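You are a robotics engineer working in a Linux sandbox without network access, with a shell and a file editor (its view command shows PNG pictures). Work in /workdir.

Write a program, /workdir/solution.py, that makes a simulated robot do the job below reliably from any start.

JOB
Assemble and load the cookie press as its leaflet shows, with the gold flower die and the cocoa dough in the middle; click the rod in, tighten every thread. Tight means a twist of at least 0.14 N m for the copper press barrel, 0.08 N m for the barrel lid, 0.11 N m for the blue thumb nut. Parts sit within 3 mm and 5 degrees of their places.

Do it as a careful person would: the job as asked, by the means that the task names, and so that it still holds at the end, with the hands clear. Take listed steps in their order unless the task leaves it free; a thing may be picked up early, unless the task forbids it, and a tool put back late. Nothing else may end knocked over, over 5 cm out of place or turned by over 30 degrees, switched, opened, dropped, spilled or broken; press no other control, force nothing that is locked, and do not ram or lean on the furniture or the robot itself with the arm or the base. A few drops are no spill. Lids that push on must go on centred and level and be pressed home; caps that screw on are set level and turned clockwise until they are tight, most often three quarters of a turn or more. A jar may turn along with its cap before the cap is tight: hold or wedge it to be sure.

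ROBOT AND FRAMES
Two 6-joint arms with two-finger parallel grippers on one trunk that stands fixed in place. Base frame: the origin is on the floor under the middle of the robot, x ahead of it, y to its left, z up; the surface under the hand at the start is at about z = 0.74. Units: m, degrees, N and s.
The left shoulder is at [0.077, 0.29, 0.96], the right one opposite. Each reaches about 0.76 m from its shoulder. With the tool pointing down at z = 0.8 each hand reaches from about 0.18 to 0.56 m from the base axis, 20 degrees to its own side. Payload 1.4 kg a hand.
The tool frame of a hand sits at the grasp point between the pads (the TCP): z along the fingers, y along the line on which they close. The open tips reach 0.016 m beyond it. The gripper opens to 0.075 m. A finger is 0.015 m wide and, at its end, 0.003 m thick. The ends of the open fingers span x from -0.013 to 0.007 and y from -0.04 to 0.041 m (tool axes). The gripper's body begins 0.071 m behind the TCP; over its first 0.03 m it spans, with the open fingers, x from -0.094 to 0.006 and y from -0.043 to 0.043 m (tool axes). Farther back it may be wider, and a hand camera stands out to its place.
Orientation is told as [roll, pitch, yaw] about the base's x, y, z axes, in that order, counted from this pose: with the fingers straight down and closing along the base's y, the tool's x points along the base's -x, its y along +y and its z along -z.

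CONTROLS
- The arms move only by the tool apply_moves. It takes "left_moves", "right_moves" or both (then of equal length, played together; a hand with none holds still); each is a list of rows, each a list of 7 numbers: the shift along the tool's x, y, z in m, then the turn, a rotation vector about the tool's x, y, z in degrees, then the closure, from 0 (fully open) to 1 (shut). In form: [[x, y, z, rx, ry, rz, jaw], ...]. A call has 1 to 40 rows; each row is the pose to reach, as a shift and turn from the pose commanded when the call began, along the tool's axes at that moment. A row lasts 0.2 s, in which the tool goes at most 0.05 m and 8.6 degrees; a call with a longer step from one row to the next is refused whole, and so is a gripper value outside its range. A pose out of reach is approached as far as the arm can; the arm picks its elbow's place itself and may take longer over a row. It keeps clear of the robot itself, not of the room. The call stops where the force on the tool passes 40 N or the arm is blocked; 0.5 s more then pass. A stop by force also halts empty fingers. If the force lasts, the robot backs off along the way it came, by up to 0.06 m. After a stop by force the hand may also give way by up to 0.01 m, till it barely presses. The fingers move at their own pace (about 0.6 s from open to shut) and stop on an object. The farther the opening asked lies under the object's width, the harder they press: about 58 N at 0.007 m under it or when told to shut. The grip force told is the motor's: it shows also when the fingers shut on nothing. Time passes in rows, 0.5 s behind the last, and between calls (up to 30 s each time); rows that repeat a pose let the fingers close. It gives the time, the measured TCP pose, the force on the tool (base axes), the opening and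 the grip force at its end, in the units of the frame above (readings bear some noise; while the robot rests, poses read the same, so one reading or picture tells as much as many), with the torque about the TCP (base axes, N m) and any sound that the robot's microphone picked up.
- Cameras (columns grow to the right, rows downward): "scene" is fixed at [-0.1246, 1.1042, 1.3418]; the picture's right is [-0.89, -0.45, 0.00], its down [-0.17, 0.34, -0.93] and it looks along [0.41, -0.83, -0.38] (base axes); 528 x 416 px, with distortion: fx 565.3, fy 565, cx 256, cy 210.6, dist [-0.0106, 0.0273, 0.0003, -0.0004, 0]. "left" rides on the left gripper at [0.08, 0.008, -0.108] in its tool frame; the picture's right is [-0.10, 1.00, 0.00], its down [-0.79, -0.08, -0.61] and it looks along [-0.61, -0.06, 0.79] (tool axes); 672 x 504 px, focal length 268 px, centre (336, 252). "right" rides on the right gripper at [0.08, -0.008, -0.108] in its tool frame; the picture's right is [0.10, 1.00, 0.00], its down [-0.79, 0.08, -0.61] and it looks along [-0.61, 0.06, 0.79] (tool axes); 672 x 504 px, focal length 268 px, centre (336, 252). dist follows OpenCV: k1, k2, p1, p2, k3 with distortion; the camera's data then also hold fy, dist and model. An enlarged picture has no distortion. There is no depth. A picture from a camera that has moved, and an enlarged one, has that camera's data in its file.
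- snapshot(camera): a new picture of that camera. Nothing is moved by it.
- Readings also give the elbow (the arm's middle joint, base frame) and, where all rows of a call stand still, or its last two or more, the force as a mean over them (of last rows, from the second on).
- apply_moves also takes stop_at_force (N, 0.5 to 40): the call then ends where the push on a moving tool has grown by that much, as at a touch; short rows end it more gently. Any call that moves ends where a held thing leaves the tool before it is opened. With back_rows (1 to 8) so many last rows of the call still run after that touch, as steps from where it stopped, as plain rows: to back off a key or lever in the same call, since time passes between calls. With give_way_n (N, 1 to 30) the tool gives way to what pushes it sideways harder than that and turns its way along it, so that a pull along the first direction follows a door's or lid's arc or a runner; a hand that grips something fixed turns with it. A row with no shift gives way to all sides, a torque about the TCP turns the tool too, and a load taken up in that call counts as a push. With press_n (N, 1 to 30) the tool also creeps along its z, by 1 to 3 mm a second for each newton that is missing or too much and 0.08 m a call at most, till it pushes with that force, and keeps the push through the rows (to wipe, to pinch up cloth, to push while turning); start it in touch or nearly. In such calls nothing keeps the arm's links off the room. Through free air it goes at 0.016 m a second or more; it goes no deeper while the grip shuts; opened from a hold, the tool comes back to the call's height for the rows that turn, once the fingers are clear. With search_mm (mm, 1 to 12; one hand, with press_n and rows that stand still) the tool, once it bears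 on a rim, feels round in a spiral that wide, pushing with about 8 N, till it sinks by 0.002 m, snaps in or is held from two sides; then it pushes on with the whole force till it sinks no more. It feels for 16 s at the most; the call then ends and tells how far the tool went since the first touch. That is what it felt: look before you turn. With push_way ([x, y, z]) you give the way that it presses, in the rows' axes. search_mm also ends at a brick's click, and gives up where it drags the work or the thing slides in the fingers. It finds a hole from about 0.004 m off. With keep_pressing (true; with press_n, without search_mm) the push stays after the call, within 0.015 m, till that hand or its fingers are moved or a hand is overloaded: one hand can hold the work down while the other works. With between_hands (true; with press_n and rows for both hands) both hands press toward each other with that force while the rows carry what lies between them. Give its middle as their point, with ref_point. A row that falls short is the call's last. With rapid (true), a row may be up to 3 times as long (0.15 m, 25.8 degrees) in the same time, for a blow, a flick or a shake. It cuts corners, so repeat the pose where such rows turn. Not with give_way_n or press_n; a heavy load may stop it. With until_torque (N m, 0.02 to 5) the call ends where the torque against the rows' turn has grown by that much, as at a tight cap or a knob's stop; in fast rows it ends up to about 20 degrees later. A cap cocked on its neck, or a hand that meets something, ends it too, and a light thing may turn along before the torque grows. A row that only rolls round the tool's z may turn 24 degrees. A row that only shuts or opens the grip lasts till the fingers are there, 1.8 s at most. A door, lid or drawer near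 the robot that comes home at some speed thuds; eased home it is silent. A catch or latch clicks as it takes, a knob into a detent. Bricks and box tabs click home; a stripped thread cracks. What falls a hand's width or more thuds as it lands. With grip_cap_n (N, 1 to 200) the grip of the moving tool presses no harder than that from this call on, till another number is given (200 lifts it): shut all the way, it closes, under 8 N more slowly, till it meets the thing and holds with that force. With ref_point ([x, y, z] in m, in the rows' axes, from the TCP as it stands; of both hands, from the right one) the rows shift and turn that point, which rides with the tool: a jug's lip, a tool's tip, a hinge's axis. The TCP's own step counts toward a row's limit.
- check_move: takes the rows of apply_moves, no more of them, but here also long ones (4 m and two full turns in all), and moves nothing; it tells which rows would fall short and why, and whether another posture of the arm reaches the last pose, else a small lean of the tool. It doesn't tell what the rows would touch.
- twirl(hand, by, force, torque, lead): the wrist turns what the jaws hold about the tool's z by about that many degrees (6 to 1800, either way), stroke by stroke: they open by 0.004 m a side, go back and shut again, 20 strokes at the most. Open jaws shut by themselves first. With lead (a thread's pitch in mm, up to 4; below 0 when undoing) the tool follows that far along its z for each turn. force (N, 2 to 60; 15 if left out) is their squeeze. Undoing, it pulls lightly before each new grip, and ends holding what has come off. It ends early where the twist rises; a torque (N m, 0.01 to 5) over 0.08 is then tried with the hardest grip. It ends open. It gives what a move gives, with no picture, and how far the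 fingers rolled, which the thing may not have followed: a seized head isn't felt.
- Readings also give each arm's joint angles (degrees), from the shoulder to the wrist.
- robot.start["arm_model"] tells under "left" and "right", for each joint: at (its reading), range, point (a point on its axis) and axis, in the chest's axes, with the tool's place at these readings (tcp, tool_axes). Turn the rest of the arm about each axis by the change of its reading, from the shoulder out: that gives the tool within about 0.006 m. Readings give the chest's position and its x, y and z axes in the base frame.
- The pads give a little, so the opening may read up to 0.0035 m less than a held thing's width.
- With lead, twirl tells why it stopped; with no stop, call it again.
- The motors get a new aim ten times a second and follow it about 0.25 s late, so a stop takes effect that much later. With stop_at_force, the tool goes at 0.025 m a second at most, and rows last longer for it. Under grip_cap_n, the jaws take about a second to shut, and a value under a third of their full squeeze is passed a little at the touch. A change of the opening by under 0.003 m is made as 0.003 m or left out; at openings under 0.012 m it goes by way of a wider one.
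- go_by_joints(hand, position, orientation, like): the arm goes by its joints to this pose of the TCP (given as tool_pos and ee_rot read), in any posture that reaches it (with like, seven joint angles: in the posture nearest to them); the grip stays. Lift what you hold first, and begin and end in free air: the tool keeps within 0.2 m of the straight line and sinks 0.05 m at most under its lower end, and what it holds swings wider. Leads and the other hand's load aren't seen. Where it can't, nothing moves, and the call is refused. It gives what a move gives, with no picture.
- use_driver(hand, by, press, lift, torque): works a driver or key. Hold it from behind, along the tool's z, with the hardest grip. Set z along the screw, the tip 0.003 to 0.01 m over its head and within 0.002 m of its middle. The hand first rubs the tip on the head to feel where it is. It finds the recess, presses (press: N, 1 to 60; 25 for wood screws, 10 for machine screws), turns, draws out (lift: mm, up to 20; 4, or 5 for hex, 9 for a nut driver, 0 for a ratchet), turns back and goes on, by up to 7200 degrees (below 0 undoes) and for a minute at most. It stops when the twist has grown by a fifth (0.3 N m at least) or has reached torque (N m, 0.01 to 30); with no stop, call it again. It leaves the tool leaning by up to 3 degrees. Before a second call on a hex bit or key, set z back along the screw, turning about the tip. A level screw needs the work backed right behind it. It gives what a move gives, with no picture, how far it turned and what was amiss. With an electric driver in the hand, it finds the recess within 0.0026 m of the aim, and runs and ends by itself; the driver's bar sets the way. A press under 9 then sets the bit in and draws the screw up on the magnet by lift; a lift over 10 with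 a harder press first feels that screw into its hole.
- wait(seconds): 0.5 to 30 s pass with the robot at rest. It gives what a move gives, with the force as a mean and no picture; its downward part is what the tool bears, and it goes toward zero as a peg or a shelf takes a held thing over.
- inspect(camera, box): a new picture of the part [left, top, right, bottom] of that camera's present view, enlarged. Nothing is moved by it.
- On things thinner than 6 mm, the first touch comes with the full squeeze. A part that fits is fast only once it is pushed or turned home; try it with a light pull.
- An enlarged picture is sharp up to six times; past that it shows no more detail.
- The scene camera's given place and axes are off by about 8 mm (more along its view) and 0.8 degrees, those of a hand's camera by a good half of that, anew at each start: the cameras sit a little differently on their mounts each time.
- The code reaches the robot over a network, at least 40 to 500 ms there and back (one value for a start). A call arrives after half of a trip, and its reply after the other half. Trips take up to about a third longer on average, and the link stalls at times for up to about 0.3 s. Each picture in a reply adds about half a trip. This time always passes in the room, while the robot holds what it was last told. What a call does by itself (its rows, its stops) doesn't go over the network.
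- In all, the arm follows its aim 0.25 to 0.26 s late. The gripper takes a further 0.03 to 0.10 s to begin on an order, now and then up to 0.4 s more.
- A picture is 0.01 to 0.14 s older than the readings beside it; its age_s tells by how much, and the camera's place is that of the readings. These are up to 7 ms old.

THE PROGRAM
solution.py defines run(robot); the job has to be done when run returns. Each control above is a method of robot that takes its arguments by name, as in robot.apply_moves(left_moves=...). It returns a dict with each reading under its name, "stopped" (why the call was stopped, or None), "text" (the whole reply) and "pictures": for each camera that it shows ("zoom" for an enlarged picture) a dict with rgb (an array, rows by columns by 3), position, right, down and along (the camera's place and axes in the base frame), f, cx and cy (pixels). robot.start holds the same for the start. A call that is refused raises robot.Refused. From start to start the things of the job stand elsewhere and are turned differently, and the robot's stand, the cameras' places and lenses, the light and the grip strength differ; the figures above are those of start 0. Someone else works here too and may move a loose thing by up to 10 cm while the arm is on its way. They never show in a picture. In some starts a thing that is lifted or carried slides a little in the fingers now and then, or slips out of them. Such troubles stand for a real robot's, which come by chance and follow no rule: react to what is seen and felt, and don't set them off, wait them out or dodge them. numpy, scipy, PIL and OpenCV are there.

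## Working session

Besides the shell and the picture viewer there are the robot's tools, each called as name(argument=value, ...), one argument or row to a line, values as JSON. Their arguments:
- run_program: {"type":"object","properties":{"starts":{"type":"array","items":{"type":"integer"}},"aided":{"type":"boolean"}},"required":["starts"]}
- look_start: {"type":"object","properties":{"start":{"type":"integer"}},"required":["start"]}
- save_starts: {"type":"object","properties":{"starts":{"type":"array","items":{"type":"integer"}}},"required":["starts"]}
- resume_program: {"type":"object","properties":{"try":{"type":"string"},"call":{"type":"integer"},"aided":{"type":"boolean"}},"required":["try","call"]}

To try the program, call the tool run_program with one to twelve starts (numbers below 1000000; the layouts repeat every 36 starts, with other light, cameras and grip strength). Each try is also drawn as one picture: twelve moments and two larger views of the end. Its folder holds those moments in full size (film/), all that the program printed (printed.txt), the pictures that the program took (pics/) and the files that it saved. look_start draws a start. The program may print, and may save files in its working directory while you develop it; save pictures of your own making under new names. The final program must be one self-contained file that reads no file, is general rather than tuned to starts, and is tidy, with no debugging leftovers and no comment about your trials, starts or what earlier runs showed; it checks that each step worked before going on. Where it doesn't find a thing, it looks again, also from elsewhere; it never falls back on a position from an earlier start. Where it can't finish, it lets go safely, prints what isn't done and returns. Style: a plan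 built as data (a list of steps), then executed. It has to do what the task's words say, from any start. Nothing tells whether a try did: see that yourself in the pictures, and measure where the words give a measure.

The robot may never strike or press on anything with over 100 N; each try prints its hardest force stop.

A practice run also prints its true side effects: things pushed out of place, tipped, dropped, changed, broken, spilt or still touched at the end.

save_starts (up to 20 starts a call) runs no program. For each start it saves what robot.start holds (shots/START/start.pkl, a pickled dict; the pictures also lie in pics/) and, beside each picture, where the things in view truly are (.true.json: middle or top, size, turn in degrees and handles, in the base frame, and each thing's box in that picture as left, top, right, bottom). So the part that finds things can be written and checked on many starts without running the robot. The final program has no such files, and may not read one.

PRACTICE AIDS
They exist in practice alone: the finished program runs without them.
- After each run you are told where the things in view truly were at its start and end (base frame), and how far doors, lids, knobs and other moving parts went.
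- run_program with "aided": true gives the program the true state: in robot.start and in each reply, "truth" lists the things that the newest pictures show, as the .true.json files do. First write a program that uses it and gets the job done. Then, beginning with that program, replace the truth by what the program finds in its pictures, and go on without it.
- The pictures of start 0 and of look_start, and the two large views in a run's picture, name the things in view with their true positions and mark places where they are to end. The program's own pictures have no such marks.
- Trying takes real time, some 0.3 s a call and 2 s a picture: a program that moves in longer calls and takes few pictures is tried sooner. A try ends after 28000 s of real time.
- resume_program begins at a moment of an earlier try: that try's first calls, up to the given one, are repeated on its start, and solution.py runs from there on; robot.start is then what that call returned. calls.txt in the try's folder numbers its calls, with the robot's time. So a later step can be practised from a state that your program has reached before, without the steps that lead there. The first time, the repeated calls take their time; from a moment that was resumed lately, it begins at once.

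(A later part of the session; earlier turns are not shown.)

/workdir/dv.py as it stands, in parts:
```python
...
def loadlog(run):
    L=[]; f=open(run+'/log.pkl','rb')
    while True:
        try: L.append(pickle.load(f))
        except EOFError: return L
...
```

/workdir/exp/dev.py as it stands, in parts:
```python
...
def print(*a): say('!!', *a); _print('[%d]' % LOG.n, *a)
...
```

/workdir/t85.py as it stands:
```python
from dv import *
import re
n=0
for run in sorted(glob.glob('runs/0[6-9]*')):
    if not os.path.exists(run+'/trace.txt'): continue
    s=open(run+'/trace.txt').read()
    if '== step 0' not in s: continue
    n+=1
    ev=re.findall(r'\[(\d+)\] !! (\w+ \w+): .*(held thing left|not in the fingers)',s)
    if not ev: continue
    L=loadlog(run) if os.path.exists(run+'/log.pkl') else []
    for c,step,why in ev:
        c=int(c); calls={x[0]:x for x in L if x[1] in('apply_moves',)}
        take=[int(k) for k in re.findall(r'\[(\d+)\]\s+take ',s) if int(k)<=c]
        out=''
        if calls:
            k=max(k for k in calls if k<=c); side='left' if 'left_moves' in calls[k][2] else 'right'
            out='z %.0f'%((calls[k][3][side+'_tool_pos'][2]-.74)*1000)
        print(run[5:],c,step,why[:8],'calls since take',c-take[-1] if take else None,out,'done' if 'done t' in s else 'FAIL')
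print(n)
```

View /workdir/v/a.png

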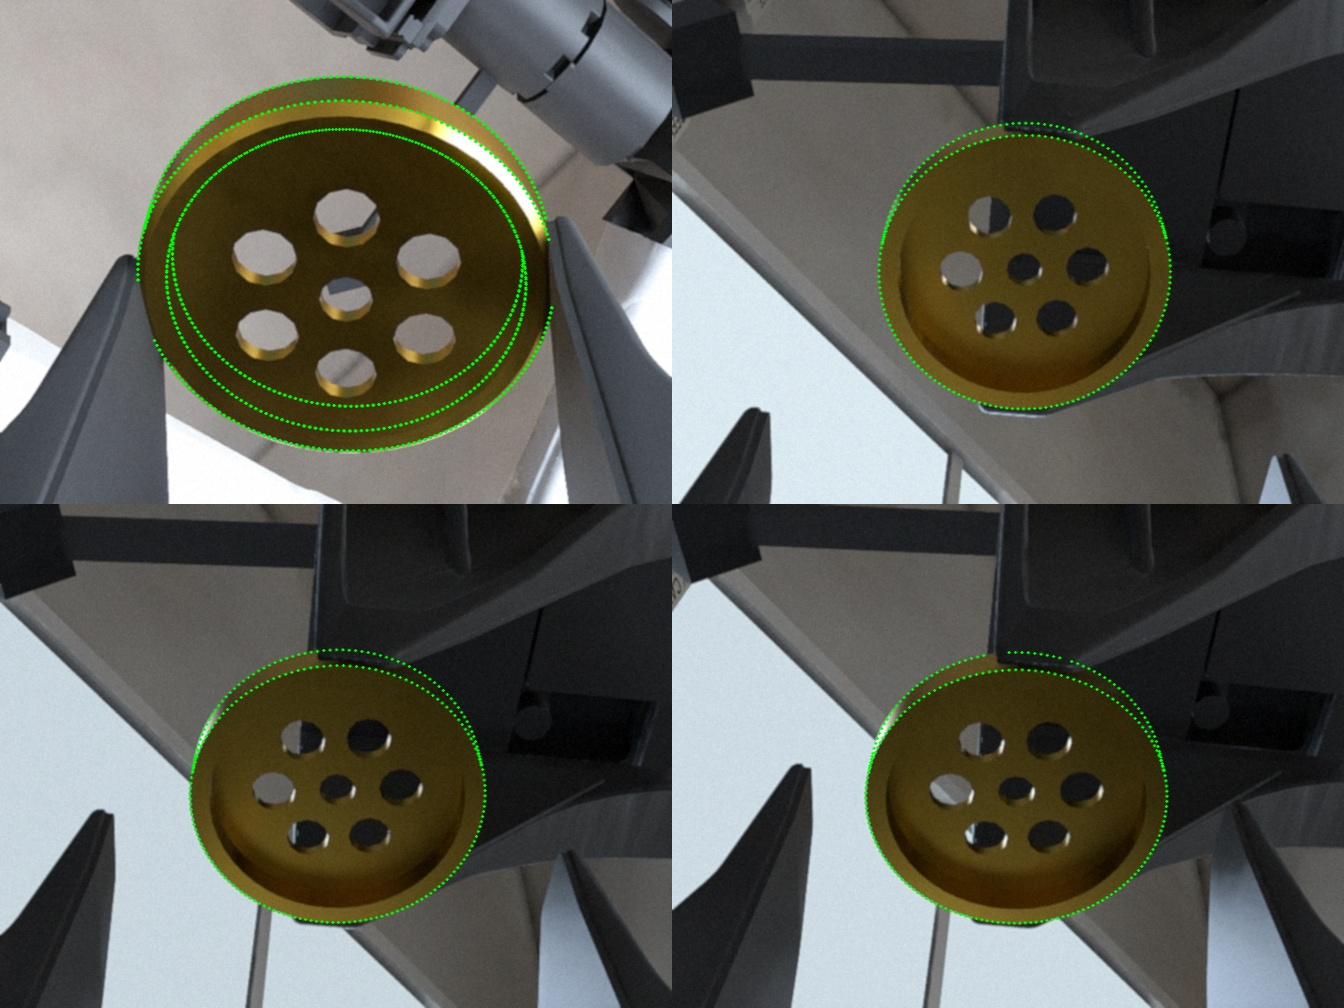

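```bash
cd /workdir && cat > t90.py <<'E'
from dv import *
run='runs/'+sys.argv[1]; a,b=int(sys.argv[2]),int(sys.argv[3])
L=loadlog(run)
for n,name,args,r in L:
    if name!='note' and a<=n<=b and isinstance(r,dict):
        s=''
        for side in ('left','right'):
            if side+'_tool_pos' in r: s+=f" {side[0]} {np.array(r[side+'_tool_pos'])*1000} {np.array(r[side+'_ee_rot']).round(0)} w{r[side+'_width']*1000:.1f} g{r[side+'_grasp_force']} F{np.array(r[side+'_ft_force']).round(0)}"
        print(n,name,{k:(len(v) if k.endswith('moves') else v) for k,v in args.items() if k!='box'} if isinstance(args,dict) else args,s)
E
python3 t90.py 107_start88 110 126; cat src/parts.py; cat src/arm.py
```

```text
110 apply_moves {'left_moves': 34}  l [387.8   4.4 978.4] [ 91. -42. 177.] w46.1 g16.9 F[ 1. -1.  0.] r [ 272.4 -408.1  979.8] [ -3.   2. -25.] w75.0 g0.0 F[2. 1. 0.]
111 inspect {'camera': 'left'} 
112 apply_moves {'right_moves': 39}  l [387.7   4.7 978.3] [ 91. -43. 177.] w46.1 g16.9 F[ 2. -1.  0.] r [404.7 -75.4 964.4] [ 90. -42.  -2.] w63.0 g0.1 F[ 0. -0.  1.]
113 inspect {'camera': 'right'} 
114 apply_moves {'right_moves': 8}  l [387.7   4.8 978.3] [ 91. -43. 177.] w46.1 g16.6 F[ 2. -1.  0.] r [403.7 -41.7 961.7] [ 90. -43.  -3.] w63.0 g0.1 F[-2. -0.  1.]
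115 inspect {'camera': 'right'} 
116 apply_moves {'right_moves': 5}  l [387.6   4.9 978.3] [ 91. -43. 177.] w46.1 g17.2 F[ 1. -1. -0.] r [404.2 -24.8 963.6] [ 90. -44.  -3.] w63.0 g0.1 F[-1. -1. -2.]
117 inspect {'camera': 'right'} 
118 apply_moves {'right_moves': 3}  l [387.6   4.9 978.3] [ 91. -43. 177.] w46.1 g17.2 F[ 2. -0. -1.] r [405.5 -16.6 963.1] [ 90. -44.  -3.] w63.0 g0.1 F[-2. -1.  1.]
119 apply_moves {'right_moves': 1}  l [387.6   4.9 978.3] [ 91. -43. 177.] w46.1 g17.0 F[ 2. -0. -0.] r [405.7 -16.9 964. ] [ 90. -44.  -3.] w63.0 g0.0 F[-0. -0. -1.]
120 apply_moves {'right_moves': 1}  l [387.6   4.9 978.3] [ 91. -43. 177.] w46.1 g16.5 F[ 1.  0. -0.] r [405.9 -17.  964.1] [ 90. -44.  -3.] w63.0 g0.1 F[ 1.  1. -0.]
121 apply_moves {'right_moves': 2, 'grip_cap_n': 20}  l [387.6   4.9 978.1] [ 91. -43. 177.] w46.1 g17.1 F[ 0. -2. -1.] r [405.8 -17.2 964.4] [ 90. -44.  -3.] w46.2 g17.5 F[-1.  0.  1.]
122 apply_moves {'left_moves': 1}  l [387.1   4.  978.1] [ 91. -43. 177.] w46.1 g17.2 F[ 0. -0. -0.] r [405.8 -17.2 964.4] [ 90. -44.  -3.] w46.2 g17.7 F[ 0.  0. -0.]
123 apply_moves {'left_moves': 2}  l [386.9   3.8 978.1] [ 91. -43. 177.] w63.1 g0.1 F[-1.  1. -0.] r [405.8 -17.2 964.4] [ 90. -44.  -3.] w46.2 g16.2 F[0. 0. 0.]
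124 apply_moves {'left_moves': 13}  l [389.4  63.  976.8] [ 90. -42. 178.] w63.1 g0.0 F[ 2. -1. -2.] r [405.8 -17.2 964.4] [ 90. -44.  -3.] w46.2 g17.0 F[-0.  0.  0.]
125 apply_moves {'right_moves': 38}  l [389.4  63.3 976.9] [ 90. -42. 178.] w63.1 g0.0 F[ 2. -1. -1.] r [ 332.3 -386.5  954.2] [  5.  -6. -25.] w25.0 g0.0 F[ 1. -2.  0.]
126 apply_moves {'right_moves': 1}  l [389.3  62.9 976.6] [ 90. -42. 178.] w63.1 g0.1 F[ 0.  1. -0.] r [ 332.4 -386.3  954.2] [  5.  -6. -25.] w13.0 g0.0 F[-2.  1. -1.]


SPINS = np.arange(0, 360, 15)
TURNS = spun(np.eye(4), SPINS)


def top_grasps(tip, leans):
    """Tool poses in an upright part's frame, with the lowest corner of the fingers at the height tip."""
    grasps = []
    for lean in leans:
        axes = hand_axes(0, -lean)
        pad = np.array([0.001 + 0.003 * math.sin(math.radians(lean)), 0, 0.012])
        grasps.append(pose([*-(axes @ pad)[:2], tip - (FINGER[:4] @ axes[2]).min() / 1000], axes))
    return np.array(grasps)


def wall_grasps(leans, ahead):
    """Tool poses across the barrel's wall, as high as its collar and the palm allow, with its axis that far ahead of the TCP."""
    pad = spatial.ConvexHull(FINGER[:, [0, 2]] / 1000).equations
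    collar = np.array([(x, 0, 0.099) for x in np.linspace(-0.011, 0.011, 5)])
    grasps = []
    for lean in leans:
        for flip in (0, math.pi):
            axes = hand_axes(0, -lean) @ rot(flip * UP)
            for height in (0.072, 0.064, 0.056, 0.048):
                grasp = pose(height * UP - ahead * axes[:, 2], axes)
                beside = (apply(inv(grasp), collar)[:, [0, 2]] @ pad[:, :2].T + pad[:, 2]).max(1).min()
                if beside > 0.004 and apply(inv(grasp), BARREL.corners)[:, 2].min() > -0.06:
                    grasps.append(grasp)
                    break
    return np.array(grasps)


class Part:
    """How a part is handled. Lengths are given in mm, and heights are those of its bottom in the press.

    width, tip, force: where and how hard the fingers hold it (no force: it is brittle). lean: how far the hand may lean
    at the press. view: from how far ahead, aside and above the hand looks at the press. entry: where the part is lined up.
    release: between which heights it is let go. rest: where it then comes to lie."""

    def __init__(self, shapes, width, tip, force, lean=0, view=(0, 0, 0), entry=0, release=(0, 0), rest=0, rise=30, grasps=None):
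        self.shapes, self.force = shapes, force
        self.width, self.tip, self.entry, self.rest, self.rise = np.array([width, tip, entry, rest, rise]) / 1000
        self.view, self.release = np.array(view) / 1000, np.array(release) / 1000
        self.opening = min(self.width + 0.016, 0.075)
        self.grasps = top_grasps(self.tip, (-10, 0, 10, 20, 27, 34, 40, 45, 50)) if grasps is None else grasps
        self.fit = np.degrees(np.arccos(-self.grasps[:, 2, 2])) < lean + 0.5
        self.turns, self.dislike = np.array([TURNS] * len(self.grasps)), np.zeros((len(self.grasps), 1))


class Tube(Part):
    """A part that is taken across its wall; with the ends of the fingers only where the hand cannot get nearer."""

    def __init__(self, *arguments):
        full, shallow = wall_grasps(range(30, 141, 10), 0.001), wall_grasps((70, 90, 110), 0.009)
        super().__init__(*arguments, np.vstack([full, shallow]))
        self.dislike[len(full):] = 5


class Bar(Part):
    """A part that is not round. It can be taken by an end too, and swings into line when the fingers close on it askew."""

    def __init__(self, *arguments):
        super().__init__(*arguments)
        pivots = [np.eye(4)] * len(self.grasps) + [pose([-0.028, 0, 0])] * 4
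        self.grasps = np.array(pivots) @ np.vstack([self.grasps, self.grasps[-4:]])
        self.fit = np.r_[self.fit, [False] * 4]
        angles = np.arange(-45, 46, 15)
        self.turns = np.array([[end @ turn @ inv(pivot) for end in spun(np.eye(4), (0, 180)) for turn in spun(pivot, angles)]
                               for pivot in pivots])
        self.dislike = np.tile(np.abs(angles), 2) / 10


class Thread:
    """A thread: its pitch and the seat of its part in mm, its turns, and the grasp, grip, push and twist that it is tightened with."""

    def __init__(self, pitch, seat, turns, tip, lean, force, push, twist):
        self.pitch, self.seat, self.turns, self.force, self.push, self.twist = pitch / 1000, seat / 1000, turns, force, push, twist
        self.grasp = top_grasps(tip / 1000, [lean])[0]


PARTS = {
    "foot": Part([FOOT], 57, 19, 30),
    "die": Part([DIE], 47, 2.5, 20, 20, (0, 60, 0), 36.5, (30.5, 35), 17),
    "barrel": Tube([BARREL], 48, 103.5, FULL_GRIP, 62, (0, 75, 12), 36.5, (25, 34.5), 30, 50),
    "honey": Part([DOUGH], 39, 16, None, 34, (0, 50, 0), 141, (124, 131)),
    "cocoa": Part([DOUGH], 39, 16, None, 34, (0, 50, 0), 141, (124, 131)),
    "piston": Part([PISTON], 18, 15, 25, 20, (0, 50, 0), 141, (120, 130), 108.2),
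    "rod": Part([SHAFT, SQUARE, STUD], 10, 45, FULL_GRIP, 50, (0, 15, 30), 138, (123, 128.5), 121, 50),
    "lid": Part([LID], 56.4, 7, 30, 27, (40, 0, 0), 204, (126, 135), 131),
    "handle": Bar([HANDLE], 20, 4, 30, 27, (0, 28, 0), 216.5, (194, 198.5), 191),
    "nut": Part([NUT], 25.4, 5, 25, 27, (28, 0, 0), 216.5, (206, 212), 209.7),
}
THREADS = {
    "barrel": Thread(3, 23.8, 2, 103.5, 0, 40, 12, 0.25),
    "lid": Thread(3, 124.5, 2, 5, -10, 40, 12, 0.2),
    "nut": Thread(1, 203.5, 6, 5, 0, 35, 0, 0.25),
}
STANDS = {"plate": [PLATE], "rod holder": [ROD_HOLDER], "die holder": [DIE_HOLDER], "other die": [DIE], "shelf": [SHELF]}
SHAPES = {**STANDS, **{name: part.shapes for name, part in PARTS.items()}}
BEDS = {"honey": {"plate": 0.0037}, "cocoa": {"plate": 0.0037}, "die": {"die holder": 0.02}, "die holder": {"die": 0, "other die": 0},
        "plate": {"honey": 0, "cocoa": 0}, "rod holder": {"rod": 0}}
WHOLE_PRESS = [Turned([(0, 0), (40, 0), (29, 16), (29, 147), (0, 147)], [], []), Turned([(0, 0), (12, 0), (12, 215), (0, 215)], [], [])]


TABLE = 0.74
FINGER = np.array([(6.5, 0, 15.7), (-4.6, 0, 15.8), (-16.9, 0, 2.2), (-34.6, 0, -24.9), (6.45, 2.5, 15.25), (7.6, 6.6, -13.2),
                   (9.3, 20, -49.7), (6.1, 1.7, 15.8), (7, 0, -50), (-50, 0, -50), (-4.6, 2.5, 15.3), (-45, 18, -50)])
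PALM = Block([(x, y, z) for x in (-94, 9) for y in (-50, 50) for z in (-62, -125)])
FINGER_BALLS = np.array([(5, 1.5, 14.5, 1.5), (-3, 1.5, 14.5, 1.5), (4.5, 2, 7, 2.5), (-9, 2, 7, 2), (4, 2.5, -2, 3),
                         (-17, 2, -2, 2.5), (4, 3.5, -15, 4), (-12, 3.5, -15, 4), (-27, 3, -15, 4), (1, 7, -32, 7),
                         (-22, 7, -32, 7), (-44, 5, -32, 6), (-3, 11, -52, 11), (-35, 11, -52, 11), (-62, 8, -48, 9),
                         (-92, 8, -58, 9)]) / 1000
HAND_BALLS = np.array([(x, y, -86, 15) for x in (-9, -44, -79) for y in (-28, 0, 28)]
                      + [(-44, 0, -122, 32), (-44, 0, -160, 34), (15, 0, -118, 14), (50, 0, -122, 14),
                         (88, 0, -121, 24)]) / 1000
FRICTION = np.radians([0.2, 0.8, 0.5, 0.2, 0.22, 0.22])
SCATTER = np.radians([0.06, 0.17, 0.3, 0.13, 0.05, 0.1])
SLACK = np.radians([0.12, 0, 0, 0, 0.2, 0.4])
STIFFNESS = np.array([80, 80, 80, 10, 10, 10])
FULL_GRIP = 200
ROW = 0.048, 8.4
FLICK = 0.14


class Trouble(Exception):
    """A step did not go as it should."""


class Lost(Trouble):
    """A thing is not where it should be."""

    def __init__(self, thing, where):
        super().__init__(f"the {thing.name} is not {where}")
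        self.thing = thing


class Arm:
    """One arm with its camera. Joint angles q and poses are true ones: the readings plus the offsets found."""

    def __init__(self, robot, side):
        start = robot.start
        self.robot, self.side = robot, side
        self.sign = 1 if side == "left" else -1
        self.chain = self.told = Chain(start["arm_model"][side], pose(start["chest position"], np.array(start["chest axes"]).T))
        self.base = self.chain.points[0] * [1, 1, 0]
        self.offsets, self.errors, self.heard = np.zeros(6), np.zeros(14), ""
        self.note(start)
        along, right = unit([-0.6095, -0.06 * self.sign, 0.7905]), unit([-0.098 * self.sign, 0.9952, 0])
        self.told_mount = camera_pose({"position": [0.0798, 0.008 * self.sign, -0.1077], "right": right,
                                       "down": np.cross(along, right), "along": along})
        self.mount = self.seen_mount = self.told_mount
        self.aim, self.adrift = self.reading, False
        self.friction, self.sag, self.way = FRICTION.copy(), np.zeros(6), np.zeros(6)
        self.doubt = np.array([np.diag([0.004, 0.25 * friction]) ** 2 for friction in FRICTION])
        self.jaw, self.held, self.strained, self.anchored = 0.0, None, False, False
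        self.fingers = [Block(FINGER * [1, s, 1]) for s in (-1, 1)]

    def note(self, reply):
        told = {key[len(self.side) + 1:]: value for key, value in reply.items() if key.startswith(self.side + "_")}
        self.reading = self.told.solve(pose(told["tool_pos"], hand_axes(*told["ee_rot"][::-1])))[0]
        self.width, self.squeeze = told["width"], told["grasp_force"]
        self.force, self.torque = np.array(told.get("mean force", told["ft_force"])), np.array(told["torque"])
        self.stopped = reply["stopped"] or ("out of reach" if self.side + " hand out of reach" in reply["text"] else None)
        self.heard += " ".join(line for line in reply["text"].splitlines() if "heard" in line)

    @property
    def q(self):
        return self.reading + self.offsets

    @property
    def tool(self):
        return self.chain.forward(self.q)

    def hand_solids(self):
        tool = self.tool
        return [(finger, tool @ pose([0, s * self.width / 2, 0])) for finger, s in zip(self.fingers, (-1, 1))] + [(PALM, tool)]

    def balls(self, q, width=None):
        """Centres [..., n, 3] and radii of balls that cover the hand, wrist and arm."""
        links = self.chain.links(q)
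        tool = links[..., 5, :, :] @ self.chain.tool
        half = np.array([0, (max(self.width, 0.0751 * (1 - self.jaw)) if width is None else width) / 2, 0, 0])
        hand = np.vstack([FINGER_BALLS + half, (FINGER_BALLS + half) * [1, -1, 1, 1], HAND_BALLS])
        centres = [np.einsum("...ij,nj->...ni", tool[..., :3, :3], hand[:, :3]) + tool[..., None, :3, 3]]
        p = self.chain.points
        on_links = [(1, p[1:2] + np.outer([0.5, 0.75, 1], p[2] - p[1])), (2, p[2:3] + np.outer([0.25, 0.5, 0.75, 1], p[3] - p[2])),
                    (3, np.array([p[4] + 0.02 * unit(p[4] - self.chain.wrist)]))]
        for link, points in on_links:
            T = links[..., link, :, :]
            centres.append(np.einsum("...ij,nj->...ni", T[..., :3, :3], points) + T[..., None, :3, 3])
        return np.concatenate(centres, -2), np.r_[hand[:, 3], np.full(8, 0.042)]

    def send(self, aims, **options):
        """Play commanded joint angles as rows."""
        aims = np.clip(aims, self.told.low, self.told.high)
        for _ in range(3):
            tools = self.chain.forward(np.vstack([self.aim, aims]))
            counts = [int(max(np.divide(gap(a, b), ROW)) / (3 if options.get("rapid") else 1)) + 1 for a, b in zip(tools, tools[1:])]
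            aims = np.vstack([np.linspace(a, b, n + 1)[1:] for a, b, n in zip(np.vstack([self.aim, aims]), aims, counts)])
        for part in np.split(aims, range(40, len(aims), 40)):
            steps = inv(self.chain.forward(self.aim)) @ self.chain.forward(part)
            rows = np.c_[steps[:, :3, 3], np.degrees(rotvec(steps[:, :3, :3])), np.full(len(part), self.jaw)]
            self.note(self.robot.apply_moves(**{self.side + "_moves": rows.tolist()}, **options))
            self.aim = part[-1]
            if self.stopped or "press_n" in options or "give_way_n" in options:
                self.lose_aim()
                break

    def lose_aim(self):
        self.aim, self.adrift, self.way = self.reading + self.sag, True, np.zeros(6)
        self.doubt[:, 0, 0] += 1e-4

    def regain_aim(self):
        if self.adrift:
            T = self.told.forward(self.reading)
            self.note(self.robot.go_by_joints(hand=self.side, position=T[:3, 3].tolist(), orientation=rpy(T[:3, :3]).tolist()))
            self.aim, self.adrift, self.sag, self.way = self.told.solve(T)[0], False, np.zeros(6), np.zeros(6)

    def follow(self, path, speed, steady=False, learn=True, push=0.0, **options):
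        """Move along joint angles at a speed in m a row, leading each joint by its friction and by a downward push in N."""
        path = np.vstack([self.q, path])
        tools = self.chain.forward(path)
        shift = np.linalg.norm(np.diff(tools[:, :3, 3], axis=0), axis=1)
        turn = np.linalg.norm(rotvec(np.swapaxes(tools[:-1, :3, :3], 1, 2) @ tools[1:, :3, :3]), axis=1)
        turn = np.maximum(turn, np.abs(np.diff(path, axis=0)).max(1))
        rows = np.r_[0, np.cumsum(np.maximum(shift / speed, turn / min(0.4 if options.get("rapid") else 0.14 if steady else 0.1, 5 * speed)) + 1e-9)]
        count = int(rows[-1] * (1 if steady else 1.5)) + (1 if steady else 2)
        share = np.arange(count + 1) / count
        share = share if steady else share ** 2 * (3 - 2 * share)
        goals = np.stack([np.interp(share * rows[-1], rows, joint) for joint in path.T], 1)
        aims, mark, way = [], goals[0], np.zeros(6)
        for goal in goals[1:]:
            moves = np.abs(goal - mark) > 5e-4
            way, mark = np.where(moves, np.sign(goal - mark), way), np.where(moves, goal, mark)
            aims.append(goal - self.offsets + self.sag + self.friction * way + (self.bearing(goal, (0, 0, 0), push) if push else 0))
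        before, self.way, self.strained = self.reading, way, True
        self.send(np.array(aims), **options)
        self.doubt[:, 0, 0] += 1e-4 * shift.sum() + 1e-7
        if learn and not (self.stopped or options or push):
            surprise = np.clip(self.aim - self.reading - self.sag - self.friction * way, -0.02, 0.02)
            stuck = np.abs(self.reading - before) < 5e-4
            surprise = np.where(stuck, np.abs(goals[-1] - goals[0]).clip(0, 0.003) * way, surprise)
            self.learn(surprise, np.abs(mark - goals[0]) > 5e-4, 0.002 + 0.06 * speed)

    def learn(self, surprise, moved, noise):
        """A Kalman step for each joint's sag and friction, from how far it ended off its expected place."""
        effect = np.stack([moved, self.way * moved], 1)
        spread = np.einsum("jab,jb->ja", self.doubt, effect)
        gain = spread / (np.sum(spread * effect, 1) + noise ** 2)[:, None]
        self.doubt -= gain[:, :, None] * spread[:, None]
        self.sag = np.clip(self.sag + gain[:, 0] * surprise, -0.04, 0.04)
        self.friction = np.clip(self.friction + gain[:, 1] * surprise, 0.3 * FRICTION, 2.5 * FRICTION)

    def line(self, goal, start=None):
        """Joint angles along the straight way to a pose."""
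        start = self.tool if start is None else start
        shift, turn = gap(start, goal)
        count = int(max(shift / 0.004, turn / 2)) + 1
        path, room = self.chain.solve(np.array([between(start, goal, (k + 1) / count) for k in range(count)]))
        if room[-1] < -0.02:
            raise Trouble(f"the {self.side} arm cannot reach there")
        return path

    def slide(self, goal, within=None, point=(0, 0, 0), speed=0.008, rise=0.45):
        """Go straight to a pose; with within, correct until a point of the tool is that near, its height counting by rise."""

        def miss(q):
            tool = self.chain.forward(q)
            return np.r_[(apply(goal, point) - apply(tool, point)) * [1, 1, rise], 0.04 * rotvec(goal[:3, :3] @ tool[:3, :3].T)]

        if gap(self.tool, goal)[0] > 0.004 or gap(self.tool, goal)[1] > 1.5:
            self.follow(self.line(goal), speed)
            self.expect_free()
        for attempt in range(8 if within else 0):
            if np.linalg.norm(miss(self.q)) < within * (1 + attempt / 6):
                break
            if attempt > 1 and np.linalg.norm(miss(self.q)) > 0.012:
                raise Trouble(f"the {self.side} hand does not get to its place")
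            self.nudge(miss)

    def nudge(self, miss):
        """Correct a small miss, a function of the joint angles, with the joints that do it with the least scatter."""
        now = miss(self.q)
        J = np.array([(now - miss(self.q + 1e-4 * joint)) / 1e-4 for joint in np.eye(6)]).T
        choices = []
        for used in np.array(list(np.ndindex((2,) * 6))[1:]):
            step = np.linalg.lstsq(J * used, now, rcond=1e-6)[0] * used
            choices.append((np.sum((J @ step - now) ** 2) + np.sum((J * SCATTER * used) ** 2), step))
        self.follow([self.q + min(choices, key=lambda choice: choice[0])[1]], 0.01, steady=True)
        self.expect_free()

    def bearing(self, q, point, force):
        """How far each joint has to be aimed beyond its place for a point of the tool to push down with a force."""
        heights = apply(np.eye(4), [apply(T, point) for T in self.chain.forward(np.vstack([q, q + 1e-4 * np.eye(6)]))])[:, 2]
        return -force * (heights[1:] - heights[0]) / 1e-4 / STIFFNESS

    def flick(self, bottom):
        """Aim steadily down to a pose and snatch the aim back, so that the hand turns round some 0.02 m short of it."""
        path = self.chain.solve(np.array([shifted(bottom, share * FLICK * UP) for share in (1, 0.75, 0.5, 0.25, 0, 1)]))[0]
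        self.send(path - self.offsets, rapid=True)

    def expect_free(self):
        if self.stopped:
            raise Trouble(f"the {self.side} arm was stopped: {self.stopped}")

    def rest(self):
        """Take a fresh reading."""
        self.note(self.robot.wait(seconds=0.5))
        return self

    def relax(self):
        """Aim each joint at where it is, so that it rests in the middle of its friction."""
        if self.strained:
            self.way, self.strained = np.zeros(6), False
            self.send(np.array([self.reading + self.sag]))

    def spans(self, width, within):
        """Whether the opening is that of fingers whose pads press on something so wide."""
        return abs(self.width + 0.0015 - width) < within

    def open_on_the_way(self, opening):
        self.jaw = float(np.clip(1 - opening / 0.0751, 0, 1))

    def set_jaw(self, opening, force=None):
        """Open to a width, or shut (opening 0) with a force."""
        self.relax()
        self.jaw = float(np.clip(1 - opening / 0.0751, 0, 1))
        self.doubt[:, 0, 0] += 1e-5
        self.send(np.array([self.aim] * 2), **({} if force is None else {"grip_cap_n": force}))

    def step_jaw(self, opening):
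        self.jaw = 1 - opening / 0.0751
        self.send(np.array([self.aim]))

    def gauge(self, opening):
        """Go to about that opening and tell it more finely than it reads.

        The jaws move by whole millimetres, so the way in which they round a half shows on which side of the reading they are."""
        self.set_jaw(opening + 0.0045, FULL_GRIP)
        asked = self.width - 0.0045
        self.step_jaw(asked)
        return asked + math.copysign(0.00039, self.width - asked)

    def pinch(self, width):
        """Hold something brittle with a few newtons: close to its width, and a millimetre farther if that is hardly felt.

        The jaws squeeze hard if their step ends short of what was asked, so a little less than the step is asked."""
        aim = width + 0.0001
        for _ in range(2):
            opening = self.gauge(width + 0.005)
            aim = opening - math.floor((opening - aim + 0.001) * 1000) / 1000
            self.step_jaw(aim + 0.00027)
            if self.squeeze + self.rest().squeeze > 1.8:
                return
            aim -= 0.0005

    def picture(self, points=None):
        """A new picture, enlarged round the points if any are given; T is the camera's pose."""
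        box = None
        if points is not None:
            seen = apply(inv(self.tool @ self.mount), points)
            pixels = 267.6 * seen[:, :2] / np.maximum(seen[:, 2:], 0.02) + [336, 252]
            low, high = np.clip(pixels.min(0), 0, [672, 504]), np.clip(pixels.max(0), 0, [672, 504])
            size = np.array([4, 3]) * int(np.clip(np.max((high - low) / [4, 3]) + 1, 28, 168))
            corner = np.clip((low + high - size) / 2, 0, [672, 504] - size).astype(int)
            box = [*corner.tolist(), *(corner + size).tolist()] if size[0] < 600 else None
        if box:
            data = self.robot.inspect(camera=self.side, box=box)["pictures"]["zoom"]
        else:
            data = self.robot.snapshot(camera=self.side)["pictures"][self.side]
        return self.adopt(data)

    def adopt(self, data):
        self.reading = self.told.solve(camera_pose(data) @ inv(self.told_mount))[0]
        picture = Picture(data)
        picture.arm, picture.reading = self, self.reading
        self.place(picture)
        picture.hand = [(shape, inv(picture.T) @ T) for shape, T in self.hand_solids()]
        return picture

    def place(self, picture):
        picture.T, picture.maps = self.chain.forward(picture.reading + self.offsets) @ self.mount, {}

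    def corrected(self, errors):
        """Joint offsets, kinematics and camera mount for errors of the joints (6), the stand (5) and the camera's aim (3)."""
        foot = pose(self.told.points[0])
        stand = foot @ pose(errors[6:9], rot([*errors[9:11], 0])) @ inv(foot)
        chain = self.told.moved(stand)
        chain.low, chain.high = chain.low + errors[:6], chain.high + errors[:6]
        return errors[:6], chain, pose(axes=rot(errors[11:])) @ self.seen_mount

    def find_mount(self, picture):
        """Place the camera on the hand by the edges of the open fingers."""
        body = []
        for s in (-1, 1):
            v = FINGER * [1, s, 1] + [0, s * self.width * 500, 0]
            lines = [(0.9 * v[a] + 0.1 * v[b], 0.1 * v[a] + 0.9 * v[b]) for a, b in ((0, 1), (1, 2), (2, 3), (4, 5), (5, 6))]
            body.append((Lines(v, lines + [(v[7] - [0, 0.4, 0], v[7] + [0, 0.4, 0])]), np.eye(4)))
        guess = inv(self.told_mount)
        fit = locate(picture, body, guess, pose(axes=guess[:3, :3]), [0.005] * 3 + [0.008] * 3)
        if fit is None or fit.support < 0.5:
            return False
        self.mount = self.seen_mount = inv(fit.T)
        return True


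def camera_pose(data):
    u, _, v = np.linalg.svd(np.array([data["right"], data["down"], data["along"]]).T)
    return pose(data["position"], u @ v)
```

```bash
cd /workdir && cat src/world.py; python3 t85.py | tail -40
```

```text
LIFTS = np.radians([(0, -8, 0, 4, 0, 0), (0, -8, -8, 12, 0, 0), (0, -18, 0, 6, 0, 0), (0, -18, -14, 20, 0, 0), (0, -30, 0, 5, 0, 0),
                    (0, -30, -20, 20, 0, 0), (0, -45, -10, 10, 0, 0)])


class Thing:
    """Something on the table: a list of (shape, pose) pairs and the pose T of the whole."""

    def __init__(self, name, T=None, shapes=None):
        self.name, self.T = name, T
        self.body = [(shape, np.eye(4)) for shape in shapes or SHAPES[name]]
        self.grip, self.screwed = None, 0.0

    def solids(self, T=None):
        T = self.T if T is None else T
        return [(shape, T @ at) for shape, at in self.body]

    def corners(self, T=None):
        return np.vstack([apply(at, shape.corners) for shape, at in self.solids(T)])

    def middle(self, T=None):
        corners = self.corners(T)
        return (corners.min(0) + corners.max(0)) / 2

    def distance(self, points):
        return np.min([shape.distance(apply(inv(at), points)) for shape, at in self.solids()], 0)


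class World:
    """What the robot knows of the table, and moves that keep clear of it."""

    def __init__(self, robot):
        self.robot = robot
        self.left, self.right = self.arms = [Arm(robot, "left"), Arm(robot, "right")]
        self.things, self.pressed, self.shunned = [], [], []
        self.shelf = Thing("shelf", np.eye(4))
        self.table = None

    def named(self, name):
        return next(thing for thing in self.things if thing.name == name)

    def heard(self, sound):
        return any(sound in arm.heard for arm in self.arms)

    def on_press(self, point, within=0.03):
        return bool(self.pressed) and np.linalg.norm((point - self.pressed[0].T[:3, 3])[:2]) < within

    def top(self):
        """How high the press reaches."""
        return max(thing.corners()[:, 2].max() for thing in self.pressed)

    def move(self, thing, T):
        """Note a thing's new pose; the foot takes along what is built on it."""
        for rider in self.pressed[1:] if thing.name == "foot" else []:
            rider.T = T @ inv(thing.T) @ rider.T
        thing.T = T

    def press(self):
        """The foot and all that is built on it, as one thing."""
        whole = Thing("press", self.pressed[0].T, [FOOT])
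        whole.body = [(shape, inv(whole.T) @ T) for thing in self.pressed for shape, T in thing.solids()]
        return whole

    def inside(self, points):
        """How far the points lie within the table's outline."""
        return -(points[..., :2] @ self.table[:, :2].T + self.table[:, 2]).max(-1)

    def ground(self, thing, point):
        """The height above the table at which a thing would stand at a point."""
        for bed in self.standing():
            if bed.name in BEDS.get(thing.name, ()) and bed.distance(np.r_[point[:2], TABLE + 0.002]) < 0:
                return BEDS[thing.name][bed.name]
        return 0.0

    def other(self, arm):
        return self.right if arm is self.left else self.left

    def standing(self):
        return [thing for thing in self.things if thing.T is not None and thing.grip is None]

    def clearance(self, arm, q, width=None, ignore=(), alone=False):
        """Least distance of the arm from everything else for each posture in q; alone leaves out its load and the other arm."""
        centres, radii = arm.balls(q, width)
        guard = np.r_[radii[:-9] + 0.02, radii[-9] + 0.002]
        room = np.minimum((centres[..., 2] - radii - TABLE + 0.006).min(-1), (self.shelf.distance(centres[..., :-8, :]) - guard).min(-1))
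        if not alone:
            room = np.minimum(room, self.apart(arm, q, width, self.other(arm).q) - 0.005)
        if arm.held and not alone:
            tool = arm.chain.forward(q)
            corners = np.einsum("...ij,nj->...ni", tool[..., :3, :3], arm.held.corners(arm.held.grip)) + tool[..., None, :3, 3]
            room = np.minimum(room, corners[..., 2].min(-1) - TABLE + 0.01)
            centres, radii = np.concatenate([centres, corners], -2), np.r_[radii, np.zeros(corners.shape[-2])]
        for thing in self.standing():
            corners = thing.corners()
            near = np.all((centres > corners.min(0) - 0.08) & (centres < corners.max(0) + 0.08), -1)
            if thing not in ignore and near.any():
                distance = np.full(near.shape, 0.08)
                distance[near] = thing.distance(centres[near])
                room = np.minimum(room, (distance - radii).min(-1))
        return room

    def apart(self, arm, q, width, others):
        """Least distance of the arm from the other one, whose joint angles are given."""
        (mine, radii), (theirs, sizes) = arm.balls(q, width), self.other(arm).balls(others)
        distance = np.linalg.norm(mine[..., radii > 0.003, None, :] - theirs[sizes > 0.003], axis=-1)
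        return (distance - radii[radii > 0.003, None] - sizes[sizes > 0.003]).min((-1, -2))

    def ways_up(self, arm, q):
        """Joint paths that lift the hand from a posture, the lowest first: straight up, or by raising the arm."""
        ways = [np.array([q, np.clip(q + lift, arm.chain.low + 0.03, arm.chain.high - 0.03)]) for lift in LIFTS]
        path, room = arm.chain.solve(np.array([shifted(arm.chain.forward(q), height * UP) for height in np.arange(1, 9) * 0.03]))
        ways += [np.vstack([q, path[:count]]) for count in (2, 4, 6, 8) if room[:count].min() > 0.03]
        return [q[None]] + sorted(ways, key=lambda way: arm.chain.forward(way[-1])[2, 3])

    def ways_round(self, arm, q):
        """Joint paths that lift the hand from a posture after the sidestep that leaves it the most room to rise."""
        steps = [length * heading(angle) + rise * UP for length in (0.03, 0.06, 0.1) for rise in (0, 0.03) for angle in range(0, 360, 30)]
        shifts = np.array([np.vstack([np.outer(np.arange(1, 7) / 6, step), step + np.outer(np.arange(1, 9) * 0.025, UP)])
                           for step in steps])
        paths, room = arm.chain.solve(np.array([[shifted(arm.chain.forward(q), shift) for shift in way] for way in shifts]))
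        clear = np.where(room > 0.03, self.clearance(arm, paths), [-1] * 6 + [0.015] * 8).clip(max=0.03)
        step = np.vstack([q, paths[np.argmax(clear.min(1) + clear.mean(1)), :6]])
        return [np.vstack([step[:-1], way]) for way in self.ways_up(arm, step[-1])]

    def route(self, arm, ups, downs):
        """The first clear joint path that joins a way up to a way down, else the least tight one; and how much room it lacks."""
        ends, best = self.clearance(arm, np.array([ups[0][0], downs[0][0]])), (np.inf, None)
        for a, b in sorted(np.ndindex(len(ups), len(downs)), key=lambda ab: (max(ab), sum(ab))):
            via = np.vstack([ups[a], downs[b][::-1]])
            path = np.vstack([np.linspace(p, n, int(np.abs(n - p).max() / 0.035) + 2)[1:] for p, n in zip(via, via[1:])])
            at = arm.chain.forward(path)[:, :3, 3]
            gone = np.cumsum(np.linalg.norm(np.diff(at, axis=0, prepend=[arm.tool[:3, 3]]), axis=1))
            wanted = np.minimum(np.minimum(ends[0] + 0.15 * gone, ends[1] + 0.15 * (gone[-1] - gone)) - 0.002, 0.022)
            clear = self.clearance(arm, path)
            if clear.min() > min(*ends, 0.006) - 0.003:
                best = min(best, ((wanted - clear).max(), path), key=first)
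            if best[0] <= 0:
                break
        return best

    def travel(self, arm, goal, speed=0.035):
        """Go to a pose by the joints, over or round whatever is in the way. A pose that cannot be got to is shunned from then on."""
        end, room = arm.chain.solve(goal)
        if room < -0.02:
            raise Trouble(f"the {arm.side} arm cannot reach there")
        ups, downs = self.ways_up(arm, arm.q), self.ways_up(arm, end)
        lack, path = self.route(arm, ups, downs)
        if lack > 0.008:
            lack, path = self.route(arm, ups + self.ways_round(arm, arm.q), downs + self.ways_round(arm, end))
        if path is None:
            self.shunned.append(goal)
            raise Trouble(f"the {arm.side} arm has no free way")
        if arm.adrift and self.clearance(arm, arm.q[None])[0] > 0.012:
            arm.regain_aim()
        arm.follow(path, speed if lack < 0.008 else speed / 2)
        arm.expect_free()
        if arm.adrift and self.clearance(arm, end[None])[0] > 0.012:
            arm.regain_aim()
            arm.follow([end], speed)

    def park(self, arm):
        goal = pose(arm.base + 0.25 * heading(25 * arm.sign) + 0.98 * UP, hand_axes(25 * arm.sign))
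        if gap(arm.tool, goal)[0] > 0.03:
            self.travel(arm, goal)

    def covers(self, picture, thing):
        """Solids that may hide a part of the thing, in the camera's frame."""
        back = inv(picture.T)
        pixels = picture.project(apply(back, thing.corners(self.pose_of(thing))))
        found = list(picture.hand)
        for other in self.things:
            if other is not thing and other.T is not None and not (thing.name == "press" and other in self.pressed):
                for shape, T in other.solids(back @ self.pose_of(other)):
                    theirs = picture.project(apply(T, shape.corners))
                    if np.all(theirs.max(0) > pixels.min(0) - 8) and np.all(theirs.min(0) < pixels.max(0) + 8):
                        found.append((shape, T))
        other = self.other(picture.arm)
        return found + [(shape, back @ T) for shape, T in other.hand_solids() + self.shelf.solids()]

    def pose_of(self, thing):
        for arm in self.arms:
            if arm.held is thing:
                thing.T = arm.tool @ thing.grip
        return thing.T

    def find(self, picture, thing, spread, axes=np.eye(3), guess=None, count=3, only=()):
        """Fit a thing, or only some of its shapes, near where it should be. The fit's T is in the base frame.

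        spread tells how far it may be off along and about the axes."""
        guess = self.pose_of(thing) if guess is None else guess
        back = inv(picture.T)
        body = [solid for solid in thing.body if not only or solid[0] in only]
        covers = self.covers(picture, thing) + [solid for solid in thing.solids(back @ guess) if only and solid[0] not in only]
        fit = locate(picture, body, back @ guess, back @ pose(thing.middle(guess), axes), spread, covers, count)
        if fit:
            fit.T = picture.T @ fit.T
        return fit

    def calibrate(self, sightings, pictures):
        """Joint offsets, the arms' stands and the things' places from sightings: (picture, thing, its middle in the camera's frame)."""
        things = list({id(thing): thing for _, thing, _ in sightings}.values())
        which = np.array([things.index(thing) for _, thing, _ in sightings])
        side = np.array([self.arms.index(picture.arm) for picture, _, _ in sightings])
        readings = np.array([picture.reading for picture, _, _ in sightings])
        seen = np.array([point for _, _, point in sightings])
        middles = np.array([thing.middle() for thing in things])
        sizes = np.array([np.ptp(thing.corners(), axis=0).max() for thing in things])[which]
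        far = np.linalg.norm(seen, axis=1)
        doubt = np.tile([0.035] * 6 + [0.003] * 3 + [0.006] * 2 + [0.004] * 3, 2)

        def errors(x):
            places = middles + np.c_[x[28:].reshape(-1, 2), np.zeros(len(things))]
            miss = np.zeros(seen.shape)
            for k, arm in enumerate(self.arms):
                offsets, chain, mount = arm.corrected(x[14 * k:14 * k + 14])
                T = chain.forward(readings[side == k] + offsets) @ mount
                miss[side == k] = np.einsum("nji,nj->ni", T[:, :3, :3], places[which[side == k]] - T[:, :3, 3]) - seen[side == k]
            deep = np.sum(miss * seen, 1) / far
            across = (miss - deep[:, None] * seen / far[:, None]) / (0.0005 + 0.002 * far[:, None])
            return np.r_[across.ravel(), deep / (0.001 + 0.0015 * far ** 2 / sizes)], x[:28] / doubt

        x = np.r_[self.left.errors, self.right.errors, np.zeros(2 * len(things))]
        for scale in (20, 5, 2, 1.5):
            weights = 1 / np.sqrt(1 + (errors(x)[0] / scale) ** 2)
            x = optimize.least_squares(lambda x: np.concatenate([e * w for e, w in zip(errors(x), (weights, 1))]), x,
                                       x_scale=0.01, max_nfev=8).x
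        for arm, found in zip(self.arms, x[:28].reshape(2, 14)):
            arm.errors = found
            arm.offsets, arm.chain, arm.mount = arm.corrected(found)
        for thing, shift in zip(things, x[28:].reshape(-1, 2)):
            thing.T = shifted(thing.T, [*shift, 0])
        for picture in pictures:
            picture.arm.place(picture)
060_start0 65 stand foot held thi calls since take 1 z 64 FAIL
060_start0 273 insert honey not in t calls since take 2 z 209 FAIL
067_start2 323 insert honey not in t calls since take 4 z 174 FAIL
067_start4 306 insert honey not in t calls since take 1 z 179 FAIL
071_start9 132 insert barrel held thi calls since take 23 z 70 done
073_start26 99 insert die held thi calls since take 1 z 67 done
078_start38 128 insert barrel held thi calls since take 21 z 70 done
078_start39 240 insert honey held thi calls since take 1 z 186 done
079_start47 309 insert honey not in t calls since take 50 z 68 FAIL
081_start53 138 insert barrel held thi calls since take 1 z 76 done
083_start56 566 insert handle held thi calls since take 1 z 95 done
083_start57 285 insert honey held thi calls since take 1 z 208 done
083_start61 141 insert barrel held thi calls since take 1 z 104 FAIL
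089_start70 236 insert honey held thi calls since take 106 z 63 done
089_start71 327 insert honey held thi calls since take 1 z 156 done
089_start76 259 insert cocoa held thi calls since take 37 z 39 done
089_start76 325 insert honey held thi calls since take 1 z 105 done
089_start79 244 insert honey held thi calls since take 1 z 146 done
093_start80 135 insert barrel held thi calls since take 33 z 77 FAIL
093_start85 62 stand foot held thi calls since take 1 z 124 FAIL
093_start85 387 insert honey held thi calls since take 1 z 186 FAIL
093_start87 60 stand foot held thi calls since take 1 z 78 FAIL
093_start88 81 insert die held thi calls since take 1 z 87 FAIL
093_start90 265 insert honey held thi calls since take 1 z 167 done
109
```

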